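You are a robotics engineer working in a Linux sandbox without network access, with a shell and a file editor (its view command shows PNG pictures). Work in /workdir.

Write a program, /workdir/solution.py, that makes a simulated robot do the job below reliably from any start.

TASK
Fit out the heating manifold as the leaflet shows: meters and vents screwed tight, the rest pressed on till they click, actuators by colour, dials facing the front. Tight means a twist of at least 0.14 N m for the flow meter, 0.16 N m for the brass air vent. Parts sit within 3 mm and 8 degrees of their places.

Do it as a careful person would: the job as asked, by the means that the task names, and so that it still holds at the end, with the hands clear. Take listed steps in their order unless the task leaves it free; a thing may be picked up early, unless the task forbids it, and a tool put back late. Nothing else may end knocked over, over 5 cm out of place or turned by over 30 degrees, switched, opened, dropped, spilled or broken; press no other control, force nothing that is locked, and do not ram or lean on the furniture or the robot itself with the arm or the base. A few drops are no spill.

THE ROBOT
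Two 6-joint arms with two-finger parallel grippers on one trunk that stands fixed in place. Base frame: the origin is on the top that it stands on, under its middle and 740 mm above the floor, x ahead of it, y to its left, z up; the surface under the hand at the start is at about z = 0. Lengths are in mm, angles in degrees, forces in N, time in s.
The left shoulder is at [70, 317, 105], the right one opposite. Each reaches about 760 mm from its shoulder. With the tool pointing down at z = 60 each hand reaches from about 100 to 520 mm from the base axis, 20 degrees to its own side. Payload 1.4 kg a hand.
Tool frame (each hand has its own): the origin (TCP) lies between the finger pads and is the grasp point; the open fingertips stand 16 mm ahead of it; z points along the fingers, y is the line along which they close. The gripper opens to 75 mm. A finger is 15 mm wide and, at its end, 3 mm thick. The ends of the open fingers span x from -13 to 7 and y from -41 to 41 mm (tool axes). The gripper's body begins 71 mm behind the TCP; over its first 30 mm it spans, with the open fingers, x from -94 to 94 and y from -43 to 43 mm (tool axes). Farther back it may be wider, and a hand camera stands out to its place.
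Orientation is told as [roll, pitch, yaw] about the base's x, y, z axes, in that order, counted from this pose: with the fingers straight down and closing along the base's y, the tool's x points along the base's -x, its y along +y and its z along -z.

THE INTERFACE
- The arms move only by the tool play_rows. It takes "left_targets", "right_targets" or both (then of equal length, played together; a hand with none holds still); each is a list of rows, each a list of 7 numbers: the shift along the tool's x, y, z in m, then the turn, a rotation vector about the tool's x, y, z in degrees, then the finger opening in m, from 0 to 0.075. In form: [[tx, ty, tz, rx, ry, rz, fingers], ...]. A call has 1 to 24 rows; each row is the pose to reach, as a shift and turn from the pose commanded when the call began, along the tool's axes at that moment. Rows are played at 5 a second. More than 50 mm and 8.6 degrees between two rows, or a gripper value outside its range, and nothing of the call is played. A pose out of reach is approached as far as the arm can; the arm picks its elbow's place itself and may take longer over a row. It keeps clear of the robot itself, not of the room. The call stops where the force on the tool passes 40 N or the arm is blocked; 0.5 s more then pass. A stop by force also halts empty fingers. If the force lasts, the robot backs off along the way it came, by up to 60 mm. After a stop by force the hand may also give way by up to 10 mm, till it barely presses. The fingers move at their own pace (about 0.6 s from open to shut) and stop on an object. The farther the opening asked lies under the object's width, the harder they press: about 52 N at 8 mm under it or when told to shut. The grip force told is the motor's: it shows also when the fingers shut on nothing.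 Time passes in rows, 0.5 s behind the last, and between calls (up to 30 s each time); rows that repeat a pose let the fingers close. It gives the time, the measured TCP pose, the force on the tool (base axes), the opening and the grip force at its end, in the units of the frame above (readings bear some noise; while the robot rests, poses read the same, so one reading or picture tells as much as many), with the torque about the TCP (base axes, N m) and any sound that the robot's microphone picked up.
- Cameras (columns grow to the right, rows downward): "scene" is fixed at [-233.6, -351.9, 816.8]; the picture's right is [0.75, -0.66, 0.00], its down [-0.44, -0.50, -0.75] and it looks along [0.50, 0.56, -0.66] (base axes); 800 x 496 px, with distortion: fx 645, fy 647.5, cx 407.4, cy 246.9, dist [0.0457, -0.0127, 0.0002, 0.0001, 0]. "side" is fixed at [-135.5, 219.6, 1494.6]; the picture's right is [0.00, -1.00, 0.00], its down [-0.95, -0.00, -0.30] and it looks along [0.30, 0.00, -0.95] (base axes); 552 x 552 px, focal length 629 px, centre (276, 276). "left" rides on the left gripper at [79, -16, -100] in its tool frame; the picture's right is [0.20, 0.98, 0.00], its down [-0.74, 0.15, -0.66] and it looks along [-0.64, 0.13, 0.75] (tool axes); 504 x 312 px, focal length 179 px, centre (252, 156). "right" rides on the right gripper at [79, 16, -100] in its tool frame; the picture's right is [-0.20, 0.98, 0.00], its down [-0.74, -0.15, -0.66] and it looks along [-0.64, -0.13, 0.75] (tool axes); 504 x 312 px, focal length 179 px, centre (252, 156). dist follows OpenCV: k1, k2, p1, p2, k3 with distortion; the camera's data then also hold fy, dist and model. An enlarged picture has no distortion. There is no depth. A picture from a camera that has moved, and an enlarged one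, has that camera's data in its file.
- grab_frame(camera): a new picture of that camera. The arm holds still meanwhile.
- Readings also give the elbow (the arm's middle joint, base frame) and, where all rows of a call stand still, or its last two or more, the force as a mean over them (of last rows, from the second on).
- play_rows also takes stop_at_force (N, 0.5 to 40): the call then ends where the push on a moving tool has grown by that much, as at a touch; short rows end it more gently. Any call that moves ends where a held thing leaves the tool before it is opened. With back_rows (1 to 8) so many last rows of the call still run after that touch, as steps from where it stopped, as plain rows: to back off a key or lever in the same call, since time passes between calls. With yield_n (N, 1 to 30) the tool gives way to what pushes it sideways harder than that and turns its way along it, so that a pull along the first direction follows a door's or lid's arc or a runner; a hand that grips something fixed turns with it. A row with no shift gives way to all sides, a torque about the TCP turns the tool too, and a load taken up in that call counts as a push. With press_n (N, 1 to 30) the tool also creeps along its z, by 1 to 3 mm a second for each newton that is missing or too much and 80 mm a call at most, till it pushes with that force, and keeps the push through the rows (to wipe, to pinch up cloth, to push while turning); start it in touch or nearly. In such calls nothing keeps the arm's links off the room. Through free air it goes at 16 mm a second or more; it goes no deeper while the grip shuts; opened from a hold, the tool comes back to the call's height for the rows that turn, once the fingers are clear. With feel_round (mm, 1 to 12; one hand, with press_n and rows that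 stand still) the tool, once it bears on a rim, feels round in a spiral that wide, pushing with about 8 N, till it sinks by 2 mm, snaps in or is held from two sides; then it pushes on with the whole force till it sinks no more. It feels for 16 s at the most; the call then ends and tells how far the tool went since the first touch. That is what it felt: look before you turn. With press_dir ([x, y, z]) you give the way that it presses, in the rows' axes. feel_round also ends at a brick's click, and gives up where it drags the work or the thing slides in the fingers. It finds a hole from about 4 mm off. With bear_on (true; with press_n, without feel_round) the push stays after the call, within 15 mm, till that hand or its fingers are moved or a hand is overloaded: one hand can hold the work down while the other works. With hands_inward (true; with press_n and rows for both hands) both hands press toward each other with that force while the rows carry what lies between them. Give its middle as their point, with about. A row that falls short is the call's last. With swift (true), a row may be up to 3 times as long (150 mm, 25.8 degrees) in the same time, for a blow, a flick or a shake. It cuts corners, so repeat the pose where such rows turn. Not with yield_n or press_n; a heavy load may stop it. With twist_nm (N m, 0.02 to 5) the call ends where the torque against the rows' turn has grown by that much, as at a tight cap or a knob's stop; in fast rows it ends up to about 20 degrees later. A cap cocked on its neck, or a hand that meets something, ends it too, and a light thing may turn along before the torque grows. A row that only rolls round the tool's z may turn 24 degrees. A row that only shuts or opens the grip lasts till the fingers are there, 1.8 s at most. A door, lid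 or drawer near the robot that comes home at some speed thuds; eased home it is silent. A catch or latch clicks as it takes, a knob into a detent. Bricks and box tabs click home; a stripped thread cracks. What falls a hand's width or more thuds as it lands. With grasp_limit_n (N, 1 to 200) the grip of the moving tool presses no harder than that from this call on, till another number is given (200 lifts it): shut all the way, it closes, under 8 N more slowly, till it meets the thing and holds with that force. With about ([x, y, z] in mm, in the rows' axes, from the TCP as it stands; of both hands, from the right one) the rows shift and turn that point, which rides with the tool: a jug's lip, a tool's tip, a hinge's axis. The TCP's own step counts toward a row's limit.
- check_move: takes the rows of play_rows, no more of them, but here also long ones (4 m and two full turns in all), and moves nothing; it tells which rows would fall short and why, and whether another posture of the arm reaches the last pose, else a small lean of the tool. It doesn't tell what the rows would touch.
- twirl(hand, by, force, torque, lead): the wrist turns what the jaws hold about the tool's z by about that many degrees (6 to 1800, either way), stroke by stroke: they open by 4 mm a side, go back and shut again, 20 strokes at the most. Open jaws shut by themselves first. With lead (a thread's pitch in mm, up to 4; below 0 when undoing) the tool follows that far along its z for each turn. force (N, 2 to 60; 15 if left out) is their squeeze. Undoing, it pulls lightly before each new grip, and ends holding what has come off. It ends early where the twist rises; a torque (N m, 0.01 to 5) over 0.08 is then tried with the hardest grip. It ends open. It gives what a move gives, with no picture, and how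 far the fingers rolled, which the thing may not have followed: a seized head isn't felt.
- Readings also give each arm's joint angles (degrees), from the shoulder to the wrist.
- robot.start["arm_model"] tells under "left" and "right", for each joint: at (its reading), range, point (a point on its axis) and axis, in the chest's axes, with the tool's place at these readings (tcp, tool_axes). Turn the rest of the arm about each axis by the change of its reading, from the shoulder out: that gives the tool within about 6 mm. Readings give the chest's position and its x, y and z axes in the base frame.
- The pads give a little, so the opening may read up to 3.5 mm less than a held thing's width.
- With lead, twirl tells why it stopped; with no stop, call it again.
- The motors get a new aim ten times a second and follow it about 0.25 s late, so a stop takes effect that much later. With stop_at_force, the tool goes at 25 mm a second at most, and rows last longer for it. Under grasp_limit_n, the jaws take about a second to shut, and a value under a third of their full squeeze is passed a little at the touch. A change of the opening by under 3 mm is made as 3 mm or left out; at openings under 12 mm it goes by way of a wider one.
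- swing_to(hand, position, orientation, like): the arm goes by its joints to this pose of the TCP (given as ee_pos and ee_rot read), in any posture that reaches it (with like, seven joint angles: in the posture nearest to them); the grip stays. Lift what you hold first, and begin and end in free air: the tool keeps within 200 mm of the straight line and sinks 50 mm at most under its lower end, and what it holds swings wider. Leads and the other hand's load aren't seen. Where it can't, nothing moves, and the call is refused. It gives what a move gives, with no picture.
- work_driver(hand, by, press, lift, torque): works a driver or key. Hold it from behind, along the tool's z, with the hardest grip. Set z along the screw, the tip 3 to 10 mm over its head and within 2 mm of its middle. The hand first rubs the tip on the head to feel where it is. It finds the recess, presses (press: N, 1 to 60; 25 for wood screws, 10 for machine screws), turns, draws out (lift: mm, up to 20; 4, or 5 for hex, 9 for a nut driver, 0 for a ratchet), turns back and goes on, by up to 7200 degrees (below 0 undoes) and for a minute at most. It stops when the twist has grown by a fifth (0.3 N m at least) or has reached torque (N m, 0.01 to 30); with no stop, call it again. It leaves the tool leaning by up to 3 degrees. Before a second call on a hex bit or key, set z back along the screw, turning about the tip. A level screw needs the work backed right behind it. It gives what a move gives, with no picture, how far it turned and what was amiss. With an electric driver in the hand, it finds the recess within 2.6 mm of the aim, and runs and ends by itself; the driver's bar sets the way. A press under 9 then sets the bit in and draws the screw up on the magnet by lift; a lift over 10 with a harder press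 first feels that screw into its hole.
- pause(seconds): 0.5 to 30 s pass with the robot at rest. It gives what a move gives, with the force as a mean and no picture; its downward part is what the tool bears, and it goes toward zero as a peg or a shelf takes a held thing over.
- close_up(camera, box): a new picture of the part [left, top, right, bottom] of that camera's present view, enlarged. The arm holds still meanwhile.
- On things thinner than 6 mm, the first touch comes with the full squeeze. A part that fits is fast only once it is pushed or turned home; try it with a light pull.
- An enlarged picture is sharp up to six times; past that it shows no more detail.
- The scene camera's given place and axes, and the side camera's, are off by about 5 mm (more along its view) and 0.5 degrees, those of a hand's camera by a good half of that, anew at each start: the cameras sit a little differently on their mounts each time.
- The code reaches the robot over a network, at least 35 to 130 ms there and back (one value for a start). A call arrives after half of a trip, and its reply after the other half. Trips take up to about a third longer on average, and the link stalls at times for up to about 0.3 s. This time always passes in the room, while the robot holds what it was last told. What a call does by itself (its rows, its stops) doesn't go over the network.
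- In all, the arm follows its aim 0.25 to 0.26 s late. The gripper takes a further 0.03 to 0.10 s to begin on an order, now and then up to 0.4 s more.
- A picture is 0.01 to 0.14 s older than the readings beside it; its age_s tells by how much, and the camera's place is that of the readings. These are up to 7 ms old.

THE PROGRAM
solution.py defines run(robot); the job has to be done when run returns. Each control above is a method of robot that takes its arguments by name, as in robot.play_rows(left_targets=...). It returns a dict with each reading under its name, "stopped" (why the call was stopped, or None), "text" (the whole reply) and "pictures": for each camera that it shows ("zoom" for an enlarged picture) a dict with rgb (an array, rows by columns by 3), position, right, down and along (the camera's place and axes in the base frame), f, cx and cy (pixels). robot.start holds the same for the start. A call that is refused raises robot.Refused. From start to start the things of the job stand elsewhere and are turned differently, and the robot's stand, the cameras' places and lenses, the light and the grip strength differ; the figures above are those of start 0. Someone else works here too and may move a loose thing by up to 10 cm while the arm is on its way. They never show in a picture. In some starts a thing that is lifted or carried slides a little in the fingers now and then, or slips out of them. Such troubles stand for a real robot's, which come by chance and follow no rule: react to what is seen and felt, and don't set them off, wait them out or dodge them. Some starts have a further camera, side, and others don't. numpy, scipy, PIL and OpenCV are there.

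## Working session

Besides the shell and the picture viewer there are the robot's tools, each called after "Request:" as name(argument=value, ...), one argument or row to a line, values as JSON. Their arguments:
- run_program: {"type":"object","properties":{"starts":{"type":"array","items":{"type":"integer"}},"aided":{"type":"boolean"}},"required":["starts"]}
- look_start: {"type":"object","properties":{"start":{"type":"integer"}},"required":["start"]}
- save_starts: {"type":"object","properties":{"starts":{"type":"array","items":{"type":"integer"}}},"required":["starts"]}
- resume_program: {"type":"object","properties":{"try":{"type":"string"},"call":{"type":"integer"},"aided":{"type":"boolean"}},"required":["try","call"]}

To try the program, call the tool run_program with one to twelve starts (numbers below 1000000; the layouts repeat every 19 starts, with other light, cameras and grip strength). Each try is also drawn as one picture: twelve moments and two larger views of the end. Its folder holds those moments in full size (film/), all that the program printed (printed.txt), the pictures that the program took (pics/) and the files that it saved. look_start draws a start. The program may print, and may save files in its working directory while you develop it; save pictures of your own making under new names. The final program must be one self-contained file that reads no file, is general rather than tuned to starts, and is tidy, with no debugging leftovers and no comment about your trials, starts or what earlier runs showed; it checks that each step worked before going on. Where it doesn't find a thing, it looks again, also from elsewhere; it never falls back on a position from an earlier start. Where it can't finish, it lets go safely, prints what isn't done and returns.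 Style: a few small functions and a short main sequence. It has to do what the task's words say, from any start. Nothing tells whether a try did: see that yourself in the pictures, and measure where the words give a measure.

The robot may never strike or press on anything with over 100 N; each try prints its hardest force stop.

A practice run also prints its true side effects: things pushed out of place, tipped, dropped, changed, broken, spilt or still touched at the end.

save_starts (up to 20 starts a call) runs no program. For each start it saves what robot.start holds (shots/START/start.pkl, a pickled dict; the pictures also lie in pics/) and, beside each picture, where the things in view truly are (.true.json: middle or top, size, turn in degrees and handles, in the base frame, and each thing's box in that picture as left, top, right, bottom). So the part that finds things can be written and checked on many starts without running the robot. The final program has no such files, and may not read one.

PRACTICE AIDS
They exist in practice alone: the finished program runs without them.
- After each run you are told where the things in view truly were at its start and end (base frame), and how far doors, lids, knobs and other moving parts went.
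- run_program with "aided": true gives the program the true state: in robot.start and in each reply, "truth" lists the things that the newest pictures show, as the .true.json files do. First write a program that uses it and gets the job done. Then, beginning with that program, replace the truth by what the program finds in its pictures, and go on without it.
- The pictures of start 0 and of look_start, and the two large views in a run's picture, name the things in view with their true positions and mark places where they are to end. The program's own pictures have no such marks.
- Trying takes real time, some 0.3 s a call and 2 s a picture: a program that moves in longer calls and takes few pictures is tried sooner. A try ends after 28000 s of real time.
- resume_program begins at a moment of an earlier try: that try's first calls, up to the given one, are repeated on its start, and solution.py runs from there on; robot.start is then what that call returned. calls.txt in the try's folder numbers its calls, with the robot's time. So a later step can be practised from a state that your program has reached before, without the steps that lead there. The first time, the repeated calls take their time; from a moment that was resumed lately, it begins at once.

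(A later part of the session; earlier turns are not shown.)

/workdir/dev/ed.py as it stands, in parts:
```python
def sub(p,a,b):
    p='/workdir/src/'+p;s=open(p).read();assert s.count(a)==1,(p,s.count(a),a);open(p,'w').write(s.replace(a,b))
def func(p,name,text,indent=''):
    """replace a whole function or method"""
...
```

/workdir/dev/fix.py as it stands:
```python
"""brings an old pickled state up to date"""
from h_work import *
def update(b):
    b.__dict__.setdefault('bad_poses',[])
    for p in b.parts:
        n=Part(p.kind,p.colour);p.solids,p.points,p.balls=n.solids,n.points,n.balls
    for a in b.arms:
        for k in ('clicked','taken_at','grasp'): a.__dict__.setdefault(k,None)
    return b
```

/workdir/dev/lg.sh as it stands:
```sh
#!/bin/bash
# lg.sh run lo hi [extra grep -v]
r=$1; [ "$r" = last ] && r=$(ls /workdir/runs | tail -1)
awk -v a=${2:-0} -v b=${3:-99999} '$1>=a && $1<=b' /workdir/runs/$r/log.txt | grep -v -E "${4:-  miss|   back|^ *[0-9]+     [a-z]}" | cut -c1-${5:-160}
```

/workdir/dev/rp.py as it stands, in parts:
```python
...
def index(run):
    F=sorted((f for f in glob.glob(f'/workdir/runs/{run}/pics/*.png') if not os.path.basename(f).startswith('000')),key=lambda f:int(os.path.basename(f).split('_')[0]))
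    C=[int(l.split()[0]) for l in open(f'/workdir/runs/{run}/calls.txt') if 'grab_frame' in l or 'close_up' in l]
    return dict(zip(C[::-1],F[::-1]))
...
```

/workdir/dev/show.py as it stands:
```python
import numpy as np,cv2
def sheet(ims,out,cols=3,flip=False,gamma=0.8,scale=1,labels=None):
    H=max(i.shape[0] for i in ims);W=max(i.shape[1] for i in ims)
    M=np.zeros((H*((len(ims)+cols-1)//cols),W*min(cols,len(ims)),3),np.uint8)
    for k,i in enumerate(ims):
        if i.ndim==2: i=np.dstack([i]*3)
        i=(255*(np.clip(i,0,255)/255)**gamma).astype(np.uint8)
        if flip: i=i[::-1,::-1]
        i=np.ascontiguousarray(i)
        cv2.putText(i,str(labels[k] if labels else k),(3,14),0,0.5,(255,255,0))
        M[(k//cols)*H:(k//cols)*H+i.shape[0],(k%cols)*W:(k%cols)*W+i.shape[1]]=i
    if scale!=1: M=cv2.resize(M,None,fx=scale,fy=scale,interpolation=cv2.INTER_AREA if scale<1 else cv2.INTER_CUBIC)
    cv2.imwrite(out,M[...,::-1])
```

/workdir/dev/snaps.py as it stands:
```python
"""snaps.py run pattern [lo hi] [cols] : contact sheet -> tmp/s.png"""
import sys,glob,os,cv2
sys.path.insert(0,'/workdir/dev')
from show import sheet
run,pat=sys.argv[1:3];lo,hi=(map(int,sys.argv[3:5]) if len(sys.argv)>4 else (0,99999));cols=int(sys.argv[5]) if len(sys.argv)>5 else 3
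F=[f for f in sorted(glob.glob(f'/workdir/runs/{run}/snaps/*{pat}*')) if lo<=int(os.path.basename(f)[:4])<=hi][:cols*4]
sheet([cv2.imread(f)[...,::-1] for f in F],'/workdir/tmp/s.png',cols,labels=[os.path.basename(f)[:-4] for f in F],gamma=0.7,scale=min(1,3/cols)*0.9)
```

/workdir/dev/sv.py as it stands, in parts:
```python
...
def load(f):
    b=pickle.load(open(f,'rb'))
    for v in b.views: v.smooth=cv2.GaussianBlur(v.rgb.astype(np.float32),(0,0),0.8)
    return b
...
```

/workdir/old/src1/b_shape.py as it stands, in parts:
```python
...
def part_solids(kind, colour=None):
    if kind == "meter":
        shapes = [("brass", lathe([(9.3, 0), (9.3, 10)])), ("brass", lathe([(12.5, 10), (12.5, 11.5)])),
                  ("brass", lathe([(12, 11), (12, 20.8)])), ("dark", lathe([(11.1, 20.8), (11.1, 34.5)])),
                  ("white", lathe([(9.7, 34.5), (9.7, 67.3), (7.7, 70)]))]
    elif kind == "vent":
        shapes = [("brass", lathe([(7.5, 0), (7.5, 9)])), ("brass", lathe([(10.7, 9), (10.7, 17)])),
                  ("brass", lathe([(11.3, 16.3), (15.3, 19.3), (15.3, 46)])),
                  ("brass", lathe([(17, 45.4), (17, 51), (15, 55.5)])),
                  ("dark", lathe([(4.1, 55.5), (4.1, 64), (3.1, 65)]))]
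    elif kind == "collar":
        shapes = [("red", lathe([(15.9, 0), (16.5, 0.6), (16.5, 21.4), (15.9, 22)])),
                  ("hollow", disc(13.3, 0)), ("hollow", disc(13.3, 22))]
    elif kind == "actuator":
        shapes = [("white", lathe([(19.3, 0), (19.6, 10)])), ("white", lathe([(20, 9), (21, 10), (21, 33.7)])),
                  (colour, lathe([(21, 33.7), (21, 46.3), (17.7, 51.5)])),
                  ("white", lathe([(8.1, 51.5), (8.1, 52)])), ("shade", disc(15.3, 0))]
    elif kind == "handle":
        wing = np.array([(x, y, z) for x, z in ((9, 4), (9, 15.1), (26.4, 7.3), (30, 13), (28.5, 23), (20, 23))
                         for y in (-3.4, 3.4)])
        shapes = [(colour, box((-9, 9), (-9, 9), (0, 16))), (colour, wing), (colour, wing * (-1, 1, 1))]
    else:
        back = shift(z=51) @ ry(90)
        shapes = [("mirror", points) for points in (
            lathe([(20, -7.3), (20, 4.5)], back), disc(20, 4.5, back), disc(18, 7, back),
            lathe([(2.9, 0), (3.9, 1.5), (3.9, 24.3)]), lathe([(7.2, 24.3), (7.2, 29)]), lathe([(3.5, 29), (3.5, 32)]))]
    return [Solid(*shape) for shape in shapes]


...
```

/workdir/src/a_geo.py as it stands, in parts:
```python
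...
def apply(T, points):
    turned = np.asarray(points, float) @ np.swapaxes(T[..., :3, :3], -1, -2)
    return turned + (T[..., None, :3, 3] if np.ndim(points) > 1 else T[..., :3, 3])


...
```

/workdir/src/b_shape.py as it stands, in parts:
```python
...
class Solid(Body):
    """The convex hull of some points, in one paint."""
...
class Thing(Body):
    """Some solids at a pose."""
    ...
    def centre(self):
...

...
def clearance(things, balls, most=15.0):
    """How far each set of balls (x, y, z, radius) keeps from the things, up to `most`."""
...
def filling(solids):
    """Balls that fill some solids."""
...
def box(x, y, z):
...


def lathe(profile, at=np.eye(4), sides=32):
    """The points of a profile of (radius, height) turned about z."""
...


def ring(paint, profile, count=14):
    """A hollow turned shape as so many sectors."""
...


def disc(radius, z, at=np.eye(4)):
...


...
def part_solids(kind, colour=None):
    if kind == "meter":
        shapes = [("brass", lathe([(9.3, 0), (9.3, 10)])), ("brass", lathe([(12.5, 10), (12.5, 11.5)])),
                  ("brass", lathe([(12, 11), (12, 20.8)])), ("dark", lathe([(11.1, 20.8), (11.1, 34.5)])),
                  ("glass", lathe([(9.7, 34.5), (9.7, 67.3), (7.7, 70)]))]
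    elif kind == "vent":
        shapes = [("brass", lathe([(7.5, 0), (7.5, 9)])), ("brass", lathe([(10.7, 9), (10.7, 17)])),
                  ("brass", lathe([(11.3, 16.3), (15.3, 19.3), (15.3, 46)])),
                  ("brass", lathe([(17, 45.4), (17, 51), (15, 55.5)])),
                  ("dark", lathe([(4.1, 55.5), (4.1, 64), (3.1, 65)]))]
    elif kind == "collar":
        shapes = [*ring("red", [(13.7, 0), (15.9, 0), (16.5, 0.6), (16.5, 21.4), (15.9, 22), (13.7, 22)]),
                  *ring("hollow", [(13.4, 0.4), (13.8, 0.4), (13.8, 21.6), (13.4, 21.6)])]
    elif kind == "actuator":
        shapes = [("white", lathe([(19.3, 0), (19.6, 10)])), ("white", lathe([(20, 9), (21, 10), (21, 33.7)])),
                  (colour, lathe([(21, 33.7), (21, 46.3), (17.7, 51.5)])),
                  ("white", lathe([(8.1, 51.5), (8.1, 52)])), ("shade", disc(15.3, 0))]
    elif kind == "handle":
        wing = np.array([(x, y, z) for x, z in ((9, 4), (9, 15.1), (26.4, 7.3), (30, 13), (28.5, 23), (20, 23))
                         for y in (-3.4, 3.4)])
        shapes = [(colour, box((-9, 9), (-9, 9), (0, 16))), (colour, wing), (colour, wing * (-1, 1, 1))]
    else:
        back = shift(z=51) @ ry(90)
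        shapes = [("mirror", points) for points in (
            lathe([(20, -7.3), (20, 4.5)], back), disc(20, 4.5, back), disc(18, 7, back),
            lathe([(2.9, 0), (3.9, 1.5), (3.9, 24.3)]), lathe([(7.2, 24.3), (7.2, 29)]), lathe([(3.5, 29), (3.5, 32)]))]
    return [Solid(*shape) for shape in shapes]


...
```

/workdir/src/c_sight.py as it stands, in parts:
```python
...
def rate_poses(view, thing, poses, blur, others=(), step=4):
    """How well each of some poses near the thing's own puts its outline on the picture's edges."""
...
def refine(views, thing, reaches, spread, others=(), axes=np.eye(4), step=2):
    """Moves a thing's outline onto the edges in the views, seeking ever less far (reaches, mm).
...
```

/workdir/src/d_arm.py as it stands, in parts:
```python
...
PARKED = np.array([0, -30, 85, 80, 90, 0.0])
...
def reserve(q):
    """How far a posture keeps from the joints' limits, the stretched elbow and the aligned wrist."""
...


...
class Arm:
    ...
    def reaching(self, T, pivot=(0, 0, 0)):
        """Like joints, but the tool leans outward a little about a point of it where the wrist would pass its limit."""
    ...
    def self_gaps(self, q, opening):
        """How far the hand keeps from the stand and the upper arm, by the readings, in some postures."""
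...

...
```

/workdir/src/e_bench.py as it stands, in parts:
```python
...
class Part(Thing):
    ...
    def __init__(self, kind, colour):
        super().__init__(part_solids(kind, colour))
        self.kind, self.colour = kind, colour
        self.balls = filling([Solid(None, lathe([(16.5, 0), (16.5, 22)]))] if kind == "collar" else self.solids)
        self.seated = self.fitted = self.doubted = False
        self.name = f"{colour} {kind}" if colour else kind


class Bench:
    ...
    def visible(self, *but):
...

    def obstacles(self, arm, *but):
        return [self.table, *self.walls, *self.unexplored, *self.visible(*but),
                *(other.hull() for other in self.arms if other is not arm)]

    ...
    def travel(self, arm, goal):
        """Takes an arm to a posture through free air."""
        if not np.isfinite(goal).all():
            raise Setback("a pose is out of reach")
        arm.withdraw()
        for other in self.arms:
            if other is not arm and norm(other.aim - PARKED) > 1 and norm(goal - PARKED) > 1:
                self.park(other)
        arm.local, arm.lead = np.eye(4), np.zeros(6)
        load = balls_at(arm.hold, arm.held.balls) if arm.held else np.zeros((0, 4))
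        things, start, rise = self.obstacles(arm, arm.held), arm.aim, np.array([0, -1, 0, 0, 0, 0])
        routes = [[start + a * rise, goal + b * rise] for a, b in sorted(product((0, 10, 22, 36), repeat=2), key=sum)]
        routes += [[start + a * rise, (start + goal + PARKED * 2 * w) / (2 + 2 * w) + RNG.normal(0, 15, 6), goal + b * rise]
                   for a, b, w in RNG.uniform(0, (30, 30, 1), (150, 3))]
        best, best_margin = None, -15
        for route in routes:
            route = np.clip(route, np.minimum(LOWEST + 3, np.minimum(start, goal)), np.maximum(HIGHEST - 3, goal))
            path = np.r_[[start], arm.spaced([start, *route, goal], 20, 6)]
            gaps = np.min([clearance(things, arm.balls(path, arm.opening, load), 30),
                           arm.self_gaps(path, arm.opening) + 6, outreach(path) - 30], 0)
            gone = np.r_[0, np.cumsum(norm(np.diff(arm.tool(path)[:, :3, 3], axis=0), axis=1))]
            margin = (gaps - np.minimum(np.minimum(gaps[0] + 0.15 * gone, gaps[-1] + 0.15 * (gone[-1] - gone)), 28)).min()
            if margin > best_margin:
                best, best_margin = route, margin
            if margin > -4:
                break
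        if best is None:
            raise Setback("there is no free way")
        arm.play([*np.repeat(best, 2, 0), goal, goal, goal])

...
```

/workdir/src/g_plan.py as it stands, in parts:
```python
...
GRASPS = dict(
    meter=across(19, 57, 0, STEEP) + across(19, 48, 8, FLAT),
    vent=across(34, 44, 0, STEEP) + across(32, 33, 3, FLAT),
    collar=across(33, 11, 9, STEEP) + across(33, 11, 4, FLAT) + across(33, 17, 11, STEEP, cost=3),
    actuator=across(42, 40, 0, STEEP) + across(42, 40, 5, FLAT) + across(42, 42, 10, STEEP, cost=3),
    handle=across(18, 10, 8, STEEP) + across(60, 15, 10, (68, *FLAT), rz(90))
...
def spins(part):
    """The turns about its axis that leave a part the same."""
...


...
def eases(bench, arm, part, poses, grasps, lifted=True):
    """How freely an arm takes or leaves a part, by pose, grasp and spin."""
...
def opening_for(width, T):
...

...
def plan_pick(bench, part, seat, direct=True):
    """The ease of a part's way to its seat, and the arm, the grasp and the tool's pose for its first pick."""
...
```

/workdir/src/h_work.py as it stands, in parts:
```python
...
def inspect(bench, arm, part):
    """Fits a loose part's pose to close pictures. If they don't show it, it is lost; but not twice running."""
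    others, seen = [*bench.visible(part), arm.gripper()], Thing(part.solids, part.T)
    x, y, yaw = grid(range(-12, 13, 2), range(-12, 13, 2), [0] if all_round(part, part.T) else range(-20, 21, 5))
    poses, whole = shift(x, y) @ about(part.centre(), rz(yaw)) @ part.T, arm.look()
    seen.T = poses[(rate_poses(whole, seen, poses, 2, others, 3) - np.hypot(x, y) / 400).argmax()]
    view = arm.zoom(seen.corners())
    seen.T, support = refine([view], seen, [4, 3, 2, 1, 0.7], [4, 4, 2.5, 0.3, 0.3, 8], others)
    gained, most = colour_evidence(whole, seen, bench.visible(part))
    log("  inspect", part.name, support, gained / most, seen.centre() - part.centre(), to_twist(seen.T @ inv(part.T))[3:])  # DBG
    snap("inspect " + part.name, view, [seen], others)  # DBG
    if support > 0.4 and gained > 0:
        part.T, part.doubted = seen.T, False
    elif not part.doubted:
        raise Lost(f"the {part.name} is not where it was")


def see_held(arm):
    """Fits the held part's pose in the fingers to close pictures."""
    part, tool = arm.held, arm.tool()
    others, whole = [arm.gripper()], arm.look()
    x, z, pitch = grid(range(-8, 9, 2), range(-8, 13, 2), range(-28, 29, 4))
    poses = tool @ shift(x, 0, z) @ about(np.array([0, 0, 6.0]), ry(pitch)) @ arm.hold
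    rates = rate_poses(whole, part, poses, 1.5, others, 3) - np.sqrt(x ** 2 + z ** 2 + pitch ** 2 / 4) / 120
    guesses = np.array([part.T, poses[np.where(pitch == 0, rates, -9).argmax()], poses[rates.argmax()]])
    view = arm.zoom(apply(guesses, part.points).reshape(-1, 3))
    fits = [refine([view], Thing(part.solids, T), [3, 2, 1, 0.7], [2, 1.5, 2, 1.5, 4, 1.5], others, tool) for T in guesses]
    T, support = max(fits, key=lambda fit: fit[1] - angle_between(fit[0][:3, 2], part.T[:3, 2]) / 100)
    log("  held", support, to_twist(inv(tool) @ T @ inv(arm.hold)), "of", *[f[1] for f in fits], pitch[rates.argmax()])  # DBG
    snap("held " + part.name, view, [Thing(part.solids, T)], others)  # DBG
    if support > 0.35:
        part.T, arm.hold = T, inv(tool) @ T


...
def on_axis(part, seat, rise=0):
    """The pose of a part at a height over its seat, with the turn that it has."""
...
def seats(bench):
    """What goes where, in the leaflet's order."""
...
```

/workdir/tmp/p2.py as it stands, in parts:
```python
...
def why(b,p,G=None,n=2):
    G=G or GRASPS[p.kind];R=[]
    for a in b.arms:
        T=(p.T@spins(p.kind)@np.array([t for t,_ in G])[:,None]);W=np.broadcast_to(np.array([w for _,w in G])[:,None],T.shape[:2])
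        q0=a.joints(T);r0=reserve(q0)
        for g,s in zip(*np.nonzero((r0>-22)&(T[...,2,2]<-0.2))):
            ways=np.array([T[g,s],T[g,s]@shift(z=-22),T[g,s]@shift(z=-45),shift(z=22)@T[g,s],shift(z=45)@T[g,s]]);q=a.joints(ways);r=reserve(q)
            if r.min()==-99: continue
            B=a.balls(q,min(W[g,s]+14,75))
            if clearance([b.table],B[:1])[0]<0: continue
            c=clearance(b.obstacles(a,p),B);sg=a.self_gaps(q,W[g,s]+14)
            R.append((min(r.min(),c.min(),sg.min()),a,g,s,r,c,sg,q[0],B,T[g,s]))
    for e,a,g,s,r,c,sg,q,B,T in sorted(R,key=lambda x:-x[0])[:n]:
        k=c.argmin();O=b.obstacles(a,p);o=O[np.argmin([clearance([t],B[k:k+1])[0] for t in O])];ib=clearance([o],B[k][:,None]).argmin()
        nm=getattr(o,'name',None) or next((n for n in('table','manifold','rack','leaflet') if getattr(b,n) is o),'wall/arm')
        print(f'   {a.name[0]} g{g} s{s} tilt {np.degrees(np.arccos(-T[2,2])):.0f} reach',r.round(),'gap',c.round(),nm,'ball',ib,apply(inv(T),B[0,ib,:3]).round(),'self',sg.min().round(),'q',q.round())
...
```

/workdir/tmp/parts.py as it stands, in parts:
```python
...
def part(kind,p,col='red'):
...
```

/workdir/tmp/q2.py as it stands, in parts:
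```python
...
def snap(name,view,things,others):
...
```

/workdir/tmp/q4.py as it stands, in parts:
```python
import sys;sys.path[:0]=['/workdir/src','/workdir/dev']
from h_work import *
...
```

```bash
cd /workdir; dev/lg.sh 043_start19 2020 2084 | head -40; echo; dev/lg.sh 043_start19 2640 2760 | head -40
```

```text
2021    stroke 15 0 -43.35 33.00 [-0.48, -0.14, 0.06] [-1.2, 0.6, 0.7]
2025    stroke 16 0 -43.25 32.80 [-0.45, -0.19, 0.08] [-2.4, -0.1, 0.6]
2029    stroke 17 0 -43.57 33.00 [-0.48, -0.05, 0.04] [0.9, 6.4, 5.5]
2033   ! play_rows stopped in row 5 (right hand): the torque grew by the amount asked; the commanded pose is now the measured one
2034    stroke 18 1 3.63 32.80 [-0.05, -0.01, -0.03] [-0.3, 0.3, 0.3]
2038   ! play_rows stopped in row 3 (right hand): the torque grew by the amount asked; the commanded pose is now the measured one
2039    stroke 19 2 26.11 33.00 [-0.03, -0.01, 0.02] [-1.1, -1.0, 0.5]
2043   seat 0.85 [ 0.9 -0.4  0.4]
2044   check vent 0.82 [-0.8 -0.1  0.8  0.4  0.  59.3]
2044 == vent
2044  pick vent [348.7 -47.7  51.4] 10.42 right 6
2048   inspect vent 0.83 0.62 [-2.8 -0.4  0.6] [ 0.  -0.  -1.6]
2053    at [-1.6 -1.6  1.9  0.3 -0.5  0.2]
2054   grip 32.50 for 34 52.10
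2057   held 0.81 [ 2.1 -0.1 -0.8 -0.6  1.   0.6] of 0.81 0.81 0.81 0.00
2057  deliver 10.86 [374.4 105.  126.2]
2062   seat 0.88 [ 0.1 -2.8  1.6]
2064   held 0.82 [ 0.1  0.1 -0.2 -0.2  0.2  0.2] of 0.82 0.82 0.82 0.00
2071   lowered [-0.8  0.2  5.3] tilt 0.99 [1.8, 1.6, 2.3]
2072   turned [-1.9  1.7  4.5] [-0.19, -0.18, 0.05]
2073   pulled 1.37 [-0.8, -2.3, -10.5]
2077 !! SETBACK a pose is out of reach
2078 !! SETBACK a pose is out of reach
2079 !! SETBACK a pose is out of reach
2080 !! SETBACK a pose is out of reach
2081 !! SETBACK a pose is out of reach
2082 !! SETBACK a pose is out of reach
2083 !! SETBACK a pose is out of reach
2083 == green actuator
2083  pick green actuator [352.  514.5  26.1] 7.55 left 6

2641   dragged [-19.1  -5.    0.6] for [-32.9 -12.    0. ] z -2.49 [2.0, 2.2, 4.9]
2645   inspect dial 0.63 0.60 [2.1 0.7 0.8] [ 0.   0.  -0.4]
2645  pick dial [ 97.7 108.8   6.7] -102.49 left 15
2645  drag 8.00
2649   inspect dial 0.68 0.65 [ 1.5  0.5 -0.3] [-0.   0.  -0.5]
2657   dragged [31.9 -0.7  0.5] for [35.  0.  0.] z -3.10 [0.2, -0.1, 1.8]
2661   inspect dial 0.73 0.64 [-2.2  0.7 -0.1] [-0.   0.  -1.6]
2661  pick dial [129.  109.3   6.3] -102.49 left 15
2661  drag 7.59
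2665   inspect dial 0.77 0.65 [-1.3  0.2 -0.1] [-0.   0.   1.1]
2671   dragged [-25.    3.    0.2] for [-35.   0.   0.] z -2.81 [1.6, 1.5, 3.8]
2675   inspect dial 0.73 0.72 [1.5 2.7 0.6] [ -0.    0.  -12.2]
2675  pick dial [104.2 115.3   6.7] -102.49 left 15
2675  drag 8.04
2679   inspect dial 0.71 0.63 [ 2.1 -0.5 -0.6] [-0.   0.   0.4]
2685   dragged [30.9  0.2  0.1] for [35.  0.  0.] z -2.87 [-2.5, -2.4, 1.9]
2689   inspect dial 0.70 0.68 [-2.3  4.5 -0.1] [ -0.    0.  -13.7]
2689  pick dial [135.  119.5   6. ] -102.49 left 15
2689  drag 7.34
2693   inspect dial 0.72 0.70 [-1. -3. -0.] [-0.  0. 13.]
2699   dragged [-25.3   9.8   0.1] for [-32.9  12.    0. ] z -2.76 [0.5, -3.3, 1.5]
2703   inspect dial 0.74 0.71 [ 3.7 -2.   1. ] [-0.   0.   1.3]
2703  pick dial [112.4 124.4   7. ] -102.49 left 15
2703  drag 8.44
2707   inspect dial 0.69 0.71 [ 1.9  1.8 -0.9] [-0.   0.  -6.9]
2713   dragged [-19.5  -4.1  -0. ] for [-32.9 -12.    0. ] z -3.02 [2.1, 3.1, 3.9]
2717   inspect dial 0.64 0.70 [2.2 1.1 0. ] [-0.   0.  -0.3]
2717  pick dial [ 97.  123.2   6.2] -102.49 left 15
2717  drag 7.43
2721   inspect dial 0.62 0.62 [ 1.6 -0.6 -0.5] [-0.   0.   0.6]
2729   dragged [28.8  0.   0.1] for [35.  0.  0.] z -2.50 [-1.2, -1.0, 0.7]
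2733   inspect dial 0.74 0.67 [-1.6 -1.1  1. ] [-0.   0.1  5.1]
2733  pick dial [125.9 121.5   6.7] -102.49 left 15
2733  drag 7.94
2737   inspect dial 0.81 0.69 [-1.1  0.4 -0. ] [-0.   0.1  0.5]
2743   dragged [-21.9   2.    0.3] for [-35.   0.   0.] z -3.14 [1.2, 2.3, 4.5]
2747   inspect dial 0.71 0.74 [ 2.5 -0.6  0.2] [-0.   0.   0.6]
2747  pick dial [105.2 123.3   6.8] -102.49 left 15
2747  drag 8.16
2752   inspect dial 0.82 0.70 [ 0.1  0.1 -0.7] [-0.  -0.  -0.7]
```

```bash
cd /workdir; dev/lg.sh 043_start22 0 215 "  miss|   back|^ *[0-9]+     [a-z]|sight|fit" | head -40; echo; dev/lg.sh 043_start22 1160 1236; python dev/snaps.py 043_start22 "" 100 1232 4
```

```text
   1 manifold 0.30 0.44 [ 285.1 -160. ]
 117 leaflet 0.33 [ 170. -380.    0.    0.    0.    2.]
 117 rack 1.38 0.53 [  31.8 -347.9   -0.3   -0.    -0.   -10. ]
 117   found blue handle [ 548. -115.    9.] 756.82
 117   found yellow actuator [323. 289.  22.] 523.24
 117   found green actuator [270. 118.  26.] 507.71
 117   found purple actuator [482.  64.  26.] 432.44
 117   found orange actuator [513. 207.  26.] 382.02
 117   found collar [428. 259.  16.] 302.99
 117   found collar [430. 258.  11.] 258.81
 117   found dial [ 158. -229.    7.] 232.03
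 117   found collar [250. 342.  16.] 204.83
 117   found collar [188. 174.  15.] 199.94
 117   found dial [ 281. -349.    7.] 176.99
 117   found red handle [427. 260.  12.] 139.42
 117 == meter
 117  pick meter [ 253.4 -496.7   52.7] 12.00 right 3
 121   inspect meter 0.90 -0.02 [ 0.1 -1.   0.6] [ 0.  -0.2 -1.6]
 121 !! SETBACK the meter is not where it was
 212 !! SETBACK the meter has not been seen

1160   lowered [-1.3  0.2 62.1] tilt 0.09 [1.8, -0.9, 0.7]
1169   lowered [-0.3 -0.5 26.7] tilt 0.08 [0.9, -2.2, 0.6]
1170    push 0 [ 0.7 -1.  21.3] [1.0, -1.0, 0.7]
1171    push 0 [ 0.9 -1.  15.6] [0.9, -1.2, 0.7]
1172    push 0 [ 0.2 -1.3 10.1] [0.8, -0.4, 0.6]
1173    push 0 [ 0.6 -1.5  4.5] [2.3, -3.0, 1.1]
1174    push 0 [ 1.3 -1.8 -0.3] [1.3, -1.5, 1.9]
1175    push 0 [ 0.8 -2.4 -0. ] [2.2, -2.4, 3.8]
1176    push 4 [ 1.5 -1.5 -1.3] [-0.4, 0.6, 6.3]
1177    push 7 [ 1.2 -1.3 -2. ] [0.5, -0.6, 8.7]
1178   rests [ 0.7 -2.  -0.1]
1184   seat 0.87 [ 0.4 -0.9  1.2]
1191    at [ -1.2  -0.4 -13.6  -0.7  -1.4   0.2]
1191 !! SETBACK the fingers are held up
1196   seat 0.90 [2.3 0.2 0.7]
1205    at [  0.6   1.1 -10.5  -0.7  -1.3   0.5]
1205 !! SETBACK the fingers are held up
1210   seat 0.86 [-0.7 -2.   1.9]
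1217    at [-0.9 -0.7 -0.3  0.   0.2 -0.1]
1218   grip 31.50 for 33 57.30
1219    push 10 [-1.8  0.6 -3.8] [-0.2, -1.0, 14.5]
1220    push 10 [-1.7  0.5 -4.1] [-1.2, -0.9, 14.7]
1221   ! play_rows heard: snap
1221    push 17 [-3.5  2.2 -6.5] [-1.8, 2.9, 19.1]
1226   seat 0.88 [ 0.3 -0.5  0.5]
1227   check collar 0.67 [ -0.2  -0.3  -1.9   0.2  -0.1 -78.3]
1227 == collar
1227  pick collar [250.2 342.3  15.9] -1.85 left 8
1227  drag 9.96
1232   inspect collar 0.14 0.33 [ 8.1 -0.  -0. ] [ 0.   0.  15.2]
1232 !! SETBACK the collar is not where it was
```

View /workdir/tmp/s.png

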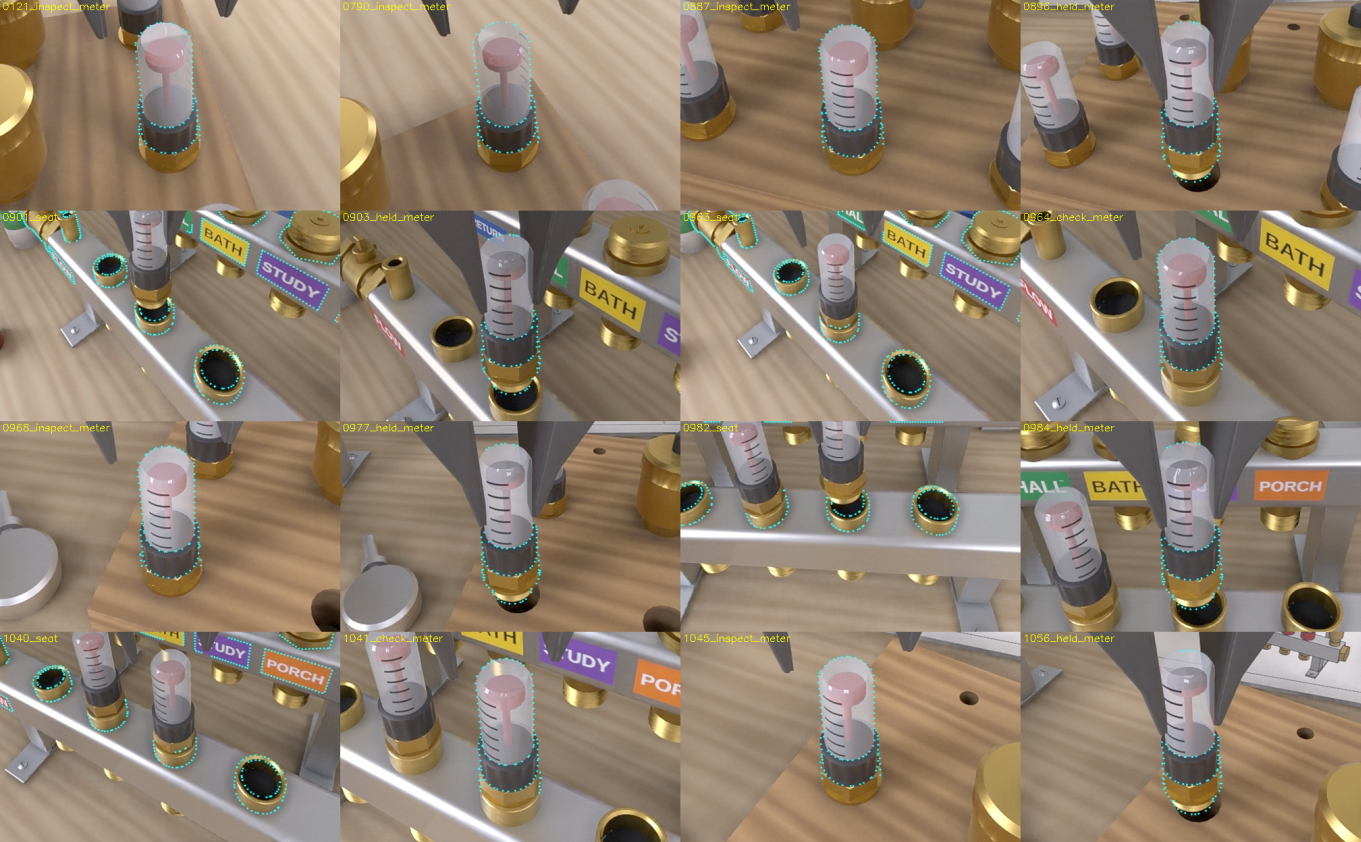

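```bash
cd /workdir; python - <<'E'
import sys;sys.path.insert(0,'dev')
from ed import *
sub('b_shape.py','''        shapes = [*ring("red",''','''        shapes = [("red", lathe([(15.9, 0), (16.5, 0.6), (16.5, 21.4), (15.9, 22)])),
                  ("hollow", disc(13.3, 0)), ("hollow", disc(13.3, 22))]
    elif kind == "collar in the air":
        shapes = [*ring("red",''')
sub('e_bench.py','''        self.kind, self.colour = kind, colour
        self.balls = filling([Solid(None, lathe([(16.5, 0), (16.5, 22)]))] if kind == "collar" else self.solids)
''','''        self.kind, self.colour, self.balls = kind, colour, filling(self.solids)
        self.lifted_solids = part_solids("collar in the air") if kind == "collar" else self.solids
''')
sub('h_work.py','rates = rate_poses(whole, part, poses, 1.5, others, 3) - np','rates = rate_poses(whole, Thing(part.lifted_solids, part.T), poses, 1.5, others, 3) - np')
sub('h_work.py','refine([view], Thing(part.solids, T), [3, 2, 1, 0.7], [2, 1.5, 2, 1.5, 4, 1.5], others, tool) for T in guesses]','refine([view], Thing(part.lifted_solids, T), [3, 2, 1, 0.7], [2, 1.5, 2, 1.5, 4, 1.5], others, tool) for T in guesses]')
sub('h_work.py','snap("held " + part.name, view, [Thing(part.solids, T)]','snap("held " + part.name, view, [Thing(part.lifted_solids, T)]')
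sub('h_work.py','if support > 0.4 and gained > 0:','if support > (0.4 if gained > 0 else 0.6):')
func('d_arm.py','hull','''
    def hull(self, q):
        """The room that the arm takes in a posture."""
        balls = np.r_[self.balls(q, 75), [(*apply(self.foot, (0, 0, 105)), 50)]]
        corners = balls[:, None, :3] + balls[:, None, 3:] * box((-1, 1), (-1, 1), (-1, 1))
        return Thing([Solid("dark", corners.reshape(-1, 3))], np.eye(4))
''','    ')
func('e_bench.py','obstacles','''
    def obstacles(self, arm, but=None, parked=True):
        return [self.table, *self.walls, *self.unexplored, *self.visible(but),
                *(other.hull(PARKED if parked else other.q) for other in self.arms if other is not arm)]
''','    ')
sub('e_bench.py','self.obstacles(arm, arm.held), arm.aim','self.obstacles(arm, arm.held, False), arm.aim')
E
sed -i 's/p.solids,p.points,p.balls=n.solids,n.points,n.balls/p.solids,p.points,p.balls,p.lifted_solids=n.solids,n.points,n.balls,n.lifted_solids/' dev/fix.py
cat > dev/why.py <<'E'
import sys;sys.path[:0]=['/workdir/src','/workdir/dev']
from h_work import *
import pickle,glob,fix
def state(run,n):
    f=[f for f in sorted(glob.glob(f'/workdir/runs/{run}/states/*')) if int(f.split('/')[-1][:4])<=n][-1];print(f.split('/')[-1]);return fix.update(pickle.load(open(f,'rb')))
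def name(b,o): return getattr(o,'name',None) or next((n for n in('table','manifold','rack','leaflet') if getattr(b,n) is o),'wall/arm')
def near(b,a,part,T,op,n=3):
    q=a.reaching(T);B=a.balls(q,op);R=[]
    for o in b.obstacles(a,part):
        c=clearance([o],B[:,None],15);R.append((c.min(),name(b,o),apply(inv(T),B[c.argmin(),:3]).round()))
    return 'q',q.round(),'res',reserve(q).round(),'self',a.self_gaps(q[None],op).round(),[(round(c,1),nm,x) for c,nm,x in sorted(R,key=lambda r:r[0])[:n] if c<15]
def best(b,part,T,G=None,n=3,**k):
    G=G or GRASPS[part.kind];E=np.array([eases(b,a,part,[T],G,**k)[0] for a in b.arms])
    for i in np.argsort(-E.ravel())[:n]:
        a,g,s=np.unravel_index(i,E.shape);X=T@spins(part)[s]@G[g].tool
        print(b.arms[a].name,'g',GRASPS[part.kind].index(G[g]),'s',s,round(E[a,g,s],1),'y',X[:3,1].round(2),'z',X[:3,2].round(2),*near(b,b.arms[a],part,X,opening_for(G[g].width,T)))
E
cat > tmp/q5.py <<'E'
import sys;sys.path[:0]=['/workdir/dev']
from why import *
b=state('043_start22',1178);p=b.arms[0].held or b.arms[1].held;seat=S=seats(b)[4][1];p.T=on_axis(p,seat)
best(b,p,p.T,[g for g in GRASPS['collar'] if g.steep and not g.cost],lifted=False)
b=state('043_start19',2645);p=min((p for p in b.parts if p.kind=='dial'),key=lambda p:p.centre()[0]);print(p.centre(),plan_pick(b,p,seats(b)[16][1])[0])
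E
python tmp/q5.py; dev/lg.sh 043_start22 1135 1160; dev/lg.sh 043_start20 1985 2046 | head -30
```

```text
1178_collar.pkl
right g 0 s 11 8.9 y [-1.  0.  0.] z [ 0.  0. -1.] q [ 50.  15.  92.  71.  90. -42.] res 17.0 self [25.] [(np.float64(7.3), 'manifold', array([  5., -23.,  14.]))]
right g 1 s 11 8.5 y [-1.  0.  0.] z [ 0.   0.1 -1. ] q [ 47.   9.  99.  65.  85. -45.] res 23.0 self [25.] [(np.float64(6.8), 'manifold', array([  5., -23.,  14.]))]
left g 3 s 23 7.9 y [ 1. -0.  0.] z [-0.  -0.3 -1. ] q [ 59.  38.  56.  73.  81. -30.] res 15.0 self [25.] [(np.float64(6.4), 'manifold', array([  5., -23.,  14.])), (np.float64(11.5), 'meter', array([-61.,  32., -33.]))]
2645_dial.pkl
[ 97.7 108.8   6.7] 7.815916180882368
1142    at [-1.1  1.4 -1.4  0.2 -0.2  0.1]
1143   grip 31.70 for 33 57.50
1146   held 0.82 [1.4 1.8 0.8 0.1 0.1 0. ] of 0.82 0.82 0.82 0.00
1146  deliver 7.33 [285.3 -85.   83.2]
1151   seat 0.92 [1.7 0.1 1.8]
1153   held 0.77 [ 0.   0.1 -0.   0.1  0.1 -0.2] of 0.77 0.77 0.77 0.00
1160   lowered [-1.3  0.2 62.1] tilt 0.09 [1.8, -0.9, 0.7]
1988   seat 0.79 [-0.2 -1.4  0.3]
1989   check vent 0.74 [-0.1  0.3  0.3  0.  -0.6 85.9]
1989 == green actuator
1989  pick green actuator [321.1 518.6  26. ] -102.42 left 3
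1989  drag 0.81
1993   inspect green actuator 0.72 0.55 [ 0.7 -1.1  0.1] [-0.1 -0.   0.1]
1999   dragged [ 14.6  58.6 -10.8] for [11.3 64.   0. ] z -9.72 [-2.1, -1.7, -0.9]
2003   inspect green actuator 0.00 -0.64 [ 2.2 -8.8 -0.1] [-0.   0.  -0.4]
2003 !! SETBACK the green actuator is not where it was
2018   found green actuator [327. 530.  21.] 583.39
2018  pick green actuator [327.4 529.9  21.3] -102.53 right 14
2018  drag 1.74
2022   inspect green actuator 0.79 0.63 [-1.3 -1.   3.1] [-0.1  0.   2.1]
2028   dragged [12.7 51.2  0.9] for [11.3 64.   0. ] z -2.04 [-2.5, -4.1, 2.4]
2032   inspect green actuator 0.83 0.76 [ 6.2 -2.8  1.6] [-0.1  0.  -0.4]
2032  pick green actuator [345.  577.3  26. ] 8.20 left 9
2036   inspect green actuator 0.85 0.71 [ 0.   0.2 -0.3] [ 0. -0.  0.]
2041    at [-1.3 -1.  -5.2  0.5 -0.6  0.3]
2042   grip 40.60 for 42 52.70
2045   held 0.79 [ 2.2 -0.7  5.5 -0.   1.5 -0. ] of 0.79 0.79 0.79 0.00
2045  deliver 8.68 [247.5 174.1  21. ]
2045 !! SETBACK there is no free way
2045  deliver 8.68 [247.5 174.1  21. ]
2045 !! SETBACK there is no free way
2045  deliver 8.68 [247.5 174.1  21. ]
2045 !! SETBACK there is no free way
2045  deliver 8.68 [247.5 174.1  21. ]
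2045 !! SETBACK there is no free way
2045  deliver 8.68 [247.5 174.1  21. ]
2045 !! SETBACK there is no free way
```

```bash
cd /workdir; dev/lg.sh 043_start23 2075 2200 | head -50; dev/lg.sh 043_start23 2495 2600 | head -36;  python dev/snaps.py 043_start23 "inspect" 2075 2600 4
```

```text
2084   down [13.7 -6.3 21.6 -2.2 -4.3  1. ]
2086  pick purple actuator [461.5 392.9  26. ] 10.36 left 5
2090   inspect purple actuator 0.16 -0.44 [-1.1  9.   1.2] [-0.   0.   0.4]
2090 !! SETBACK the purple actuator is not where it was
2110   found purple actuator [496. 436.  22.] 560.87
2110  pick purple actuator [496.5 436.2  21.5] 6.45 left 10
2114   inspect purple actuator 0.75 0.67 [-2.1 -0.   2.4] [-0.   0.1  0.8]
2123    at [-1.3 -0.4 -1.3  0.  -0.2 -0.1]
2124   grip 40.70 for 42 52.70
2127   held 0.71 [ 2.1 -0.   0.8  0.   1.   0.3] of 0.71 0.71 0.71 0.00
2127  deliver 6.90 [174.9 119.7  21. ]
2131   held 0.52 [-1.1  0.2  0.9  0.1 -1.   0.1] of 0.52 0.51 0.33 4.00
2136   down [ 1.8 -0.2  0.7 -0.2  0.2 -0.1]
2138  pick purple actuator [161.4  96.8  21. ] 8.24 left 7
2142   inspect purple actuator 0.90 0.56 [1.6 3.8 1.8] [ 0.2 -0.1 -0. ]
2149    at [-0.5  0.4 -1.1 -0.3 -0.1  0.1]
2150   grip 40.70 for 42 52.70
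2153   held 0.99 [ 0.1 -0.   1.1  0.1  1.7 -0.3] of 0.99 0.99 0.98 4.00
2153  deliver 8.78 [447.4 387.7   0. ]
2157   held 0.67 [ 0.1  0.   0.2  0.   0.5 -0.1] of 0.67 0.67 0.67 0.00
2168   down [10.2 -7.5 19.3 -2.7 -3.4  1.3]
2169   ! play_rows stopped in row 1 (left hand): the force on the tool passed its limit at 40 N (the readings are from after the stop); the commanded pose is no
2170 !! SETBACK stopped in row 1 (left hand): the force on the tool passed its limit at 40 N (the readings are from after the stop); the commanded pose is now t
2170  pick purple actuator [459.  392.8  26. ] 10.36 left 5
2174   inspect purple actuator 0.15 0.16 [-12.9 -12.1  -0.6] [ 0.   0.  -0.4]
2174 !! SETBACK the purple actuator is not where it was
2498   seat 0.90 [-0.2  0.2  0.3]
2499   check blue handle 0.60 [ 0.1  0.2 -0.5  0.9  0.2  1.9]
2499 == red handle
2499  pick red handle [655.5 317.9   9.1] -102.56 left 15
2499  drag -0.39
2504   inspect red handle 0.11 0.18 [ 9.7 -3.3  1. ] [ -0.    0.  -18.3]
2504 !! SETBACK the red handle is not where it was
2520   found red handle [477. 439.   9.] 181.17
2520  pick red handle [476.5 438.5   8.9] 7.63 left 25
2524   inspect red handle 0.19 0.33 [1.9 5.4 0.4] [ -0.   -0.  -24.6]
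2529    at [ -2.7  -8.8 -17.5   2.8  -0.2  -0.2]
2529 !! SETBACK the fingers are held up
2530  pick red handle [476.5 438.5   8.9] 7.59 left 18
2535   inspect red handle 0.13 0.24 [ 1.9 -3.9 -0.5] [  0.   -0.  -17.4]
2542    at [  4.7   7.6 -15.9  -2.7   1.6   0. ]
2542 !! SETBACK the fingers are held up
2543  pick red handle [476.5 438.5   8.9] 7.55 left 11
2547   inspect red handle 0.06 0.30 [10.1  4.3 -0.2] [ 0.   0.  17.9]
2554    at [-1.4  1.9 -0.5 -0.1 -0.1 -0.3]
2555   grip 31.80 for 60 53.10
2555 !! SETBACK the fingers missed the red handle
```

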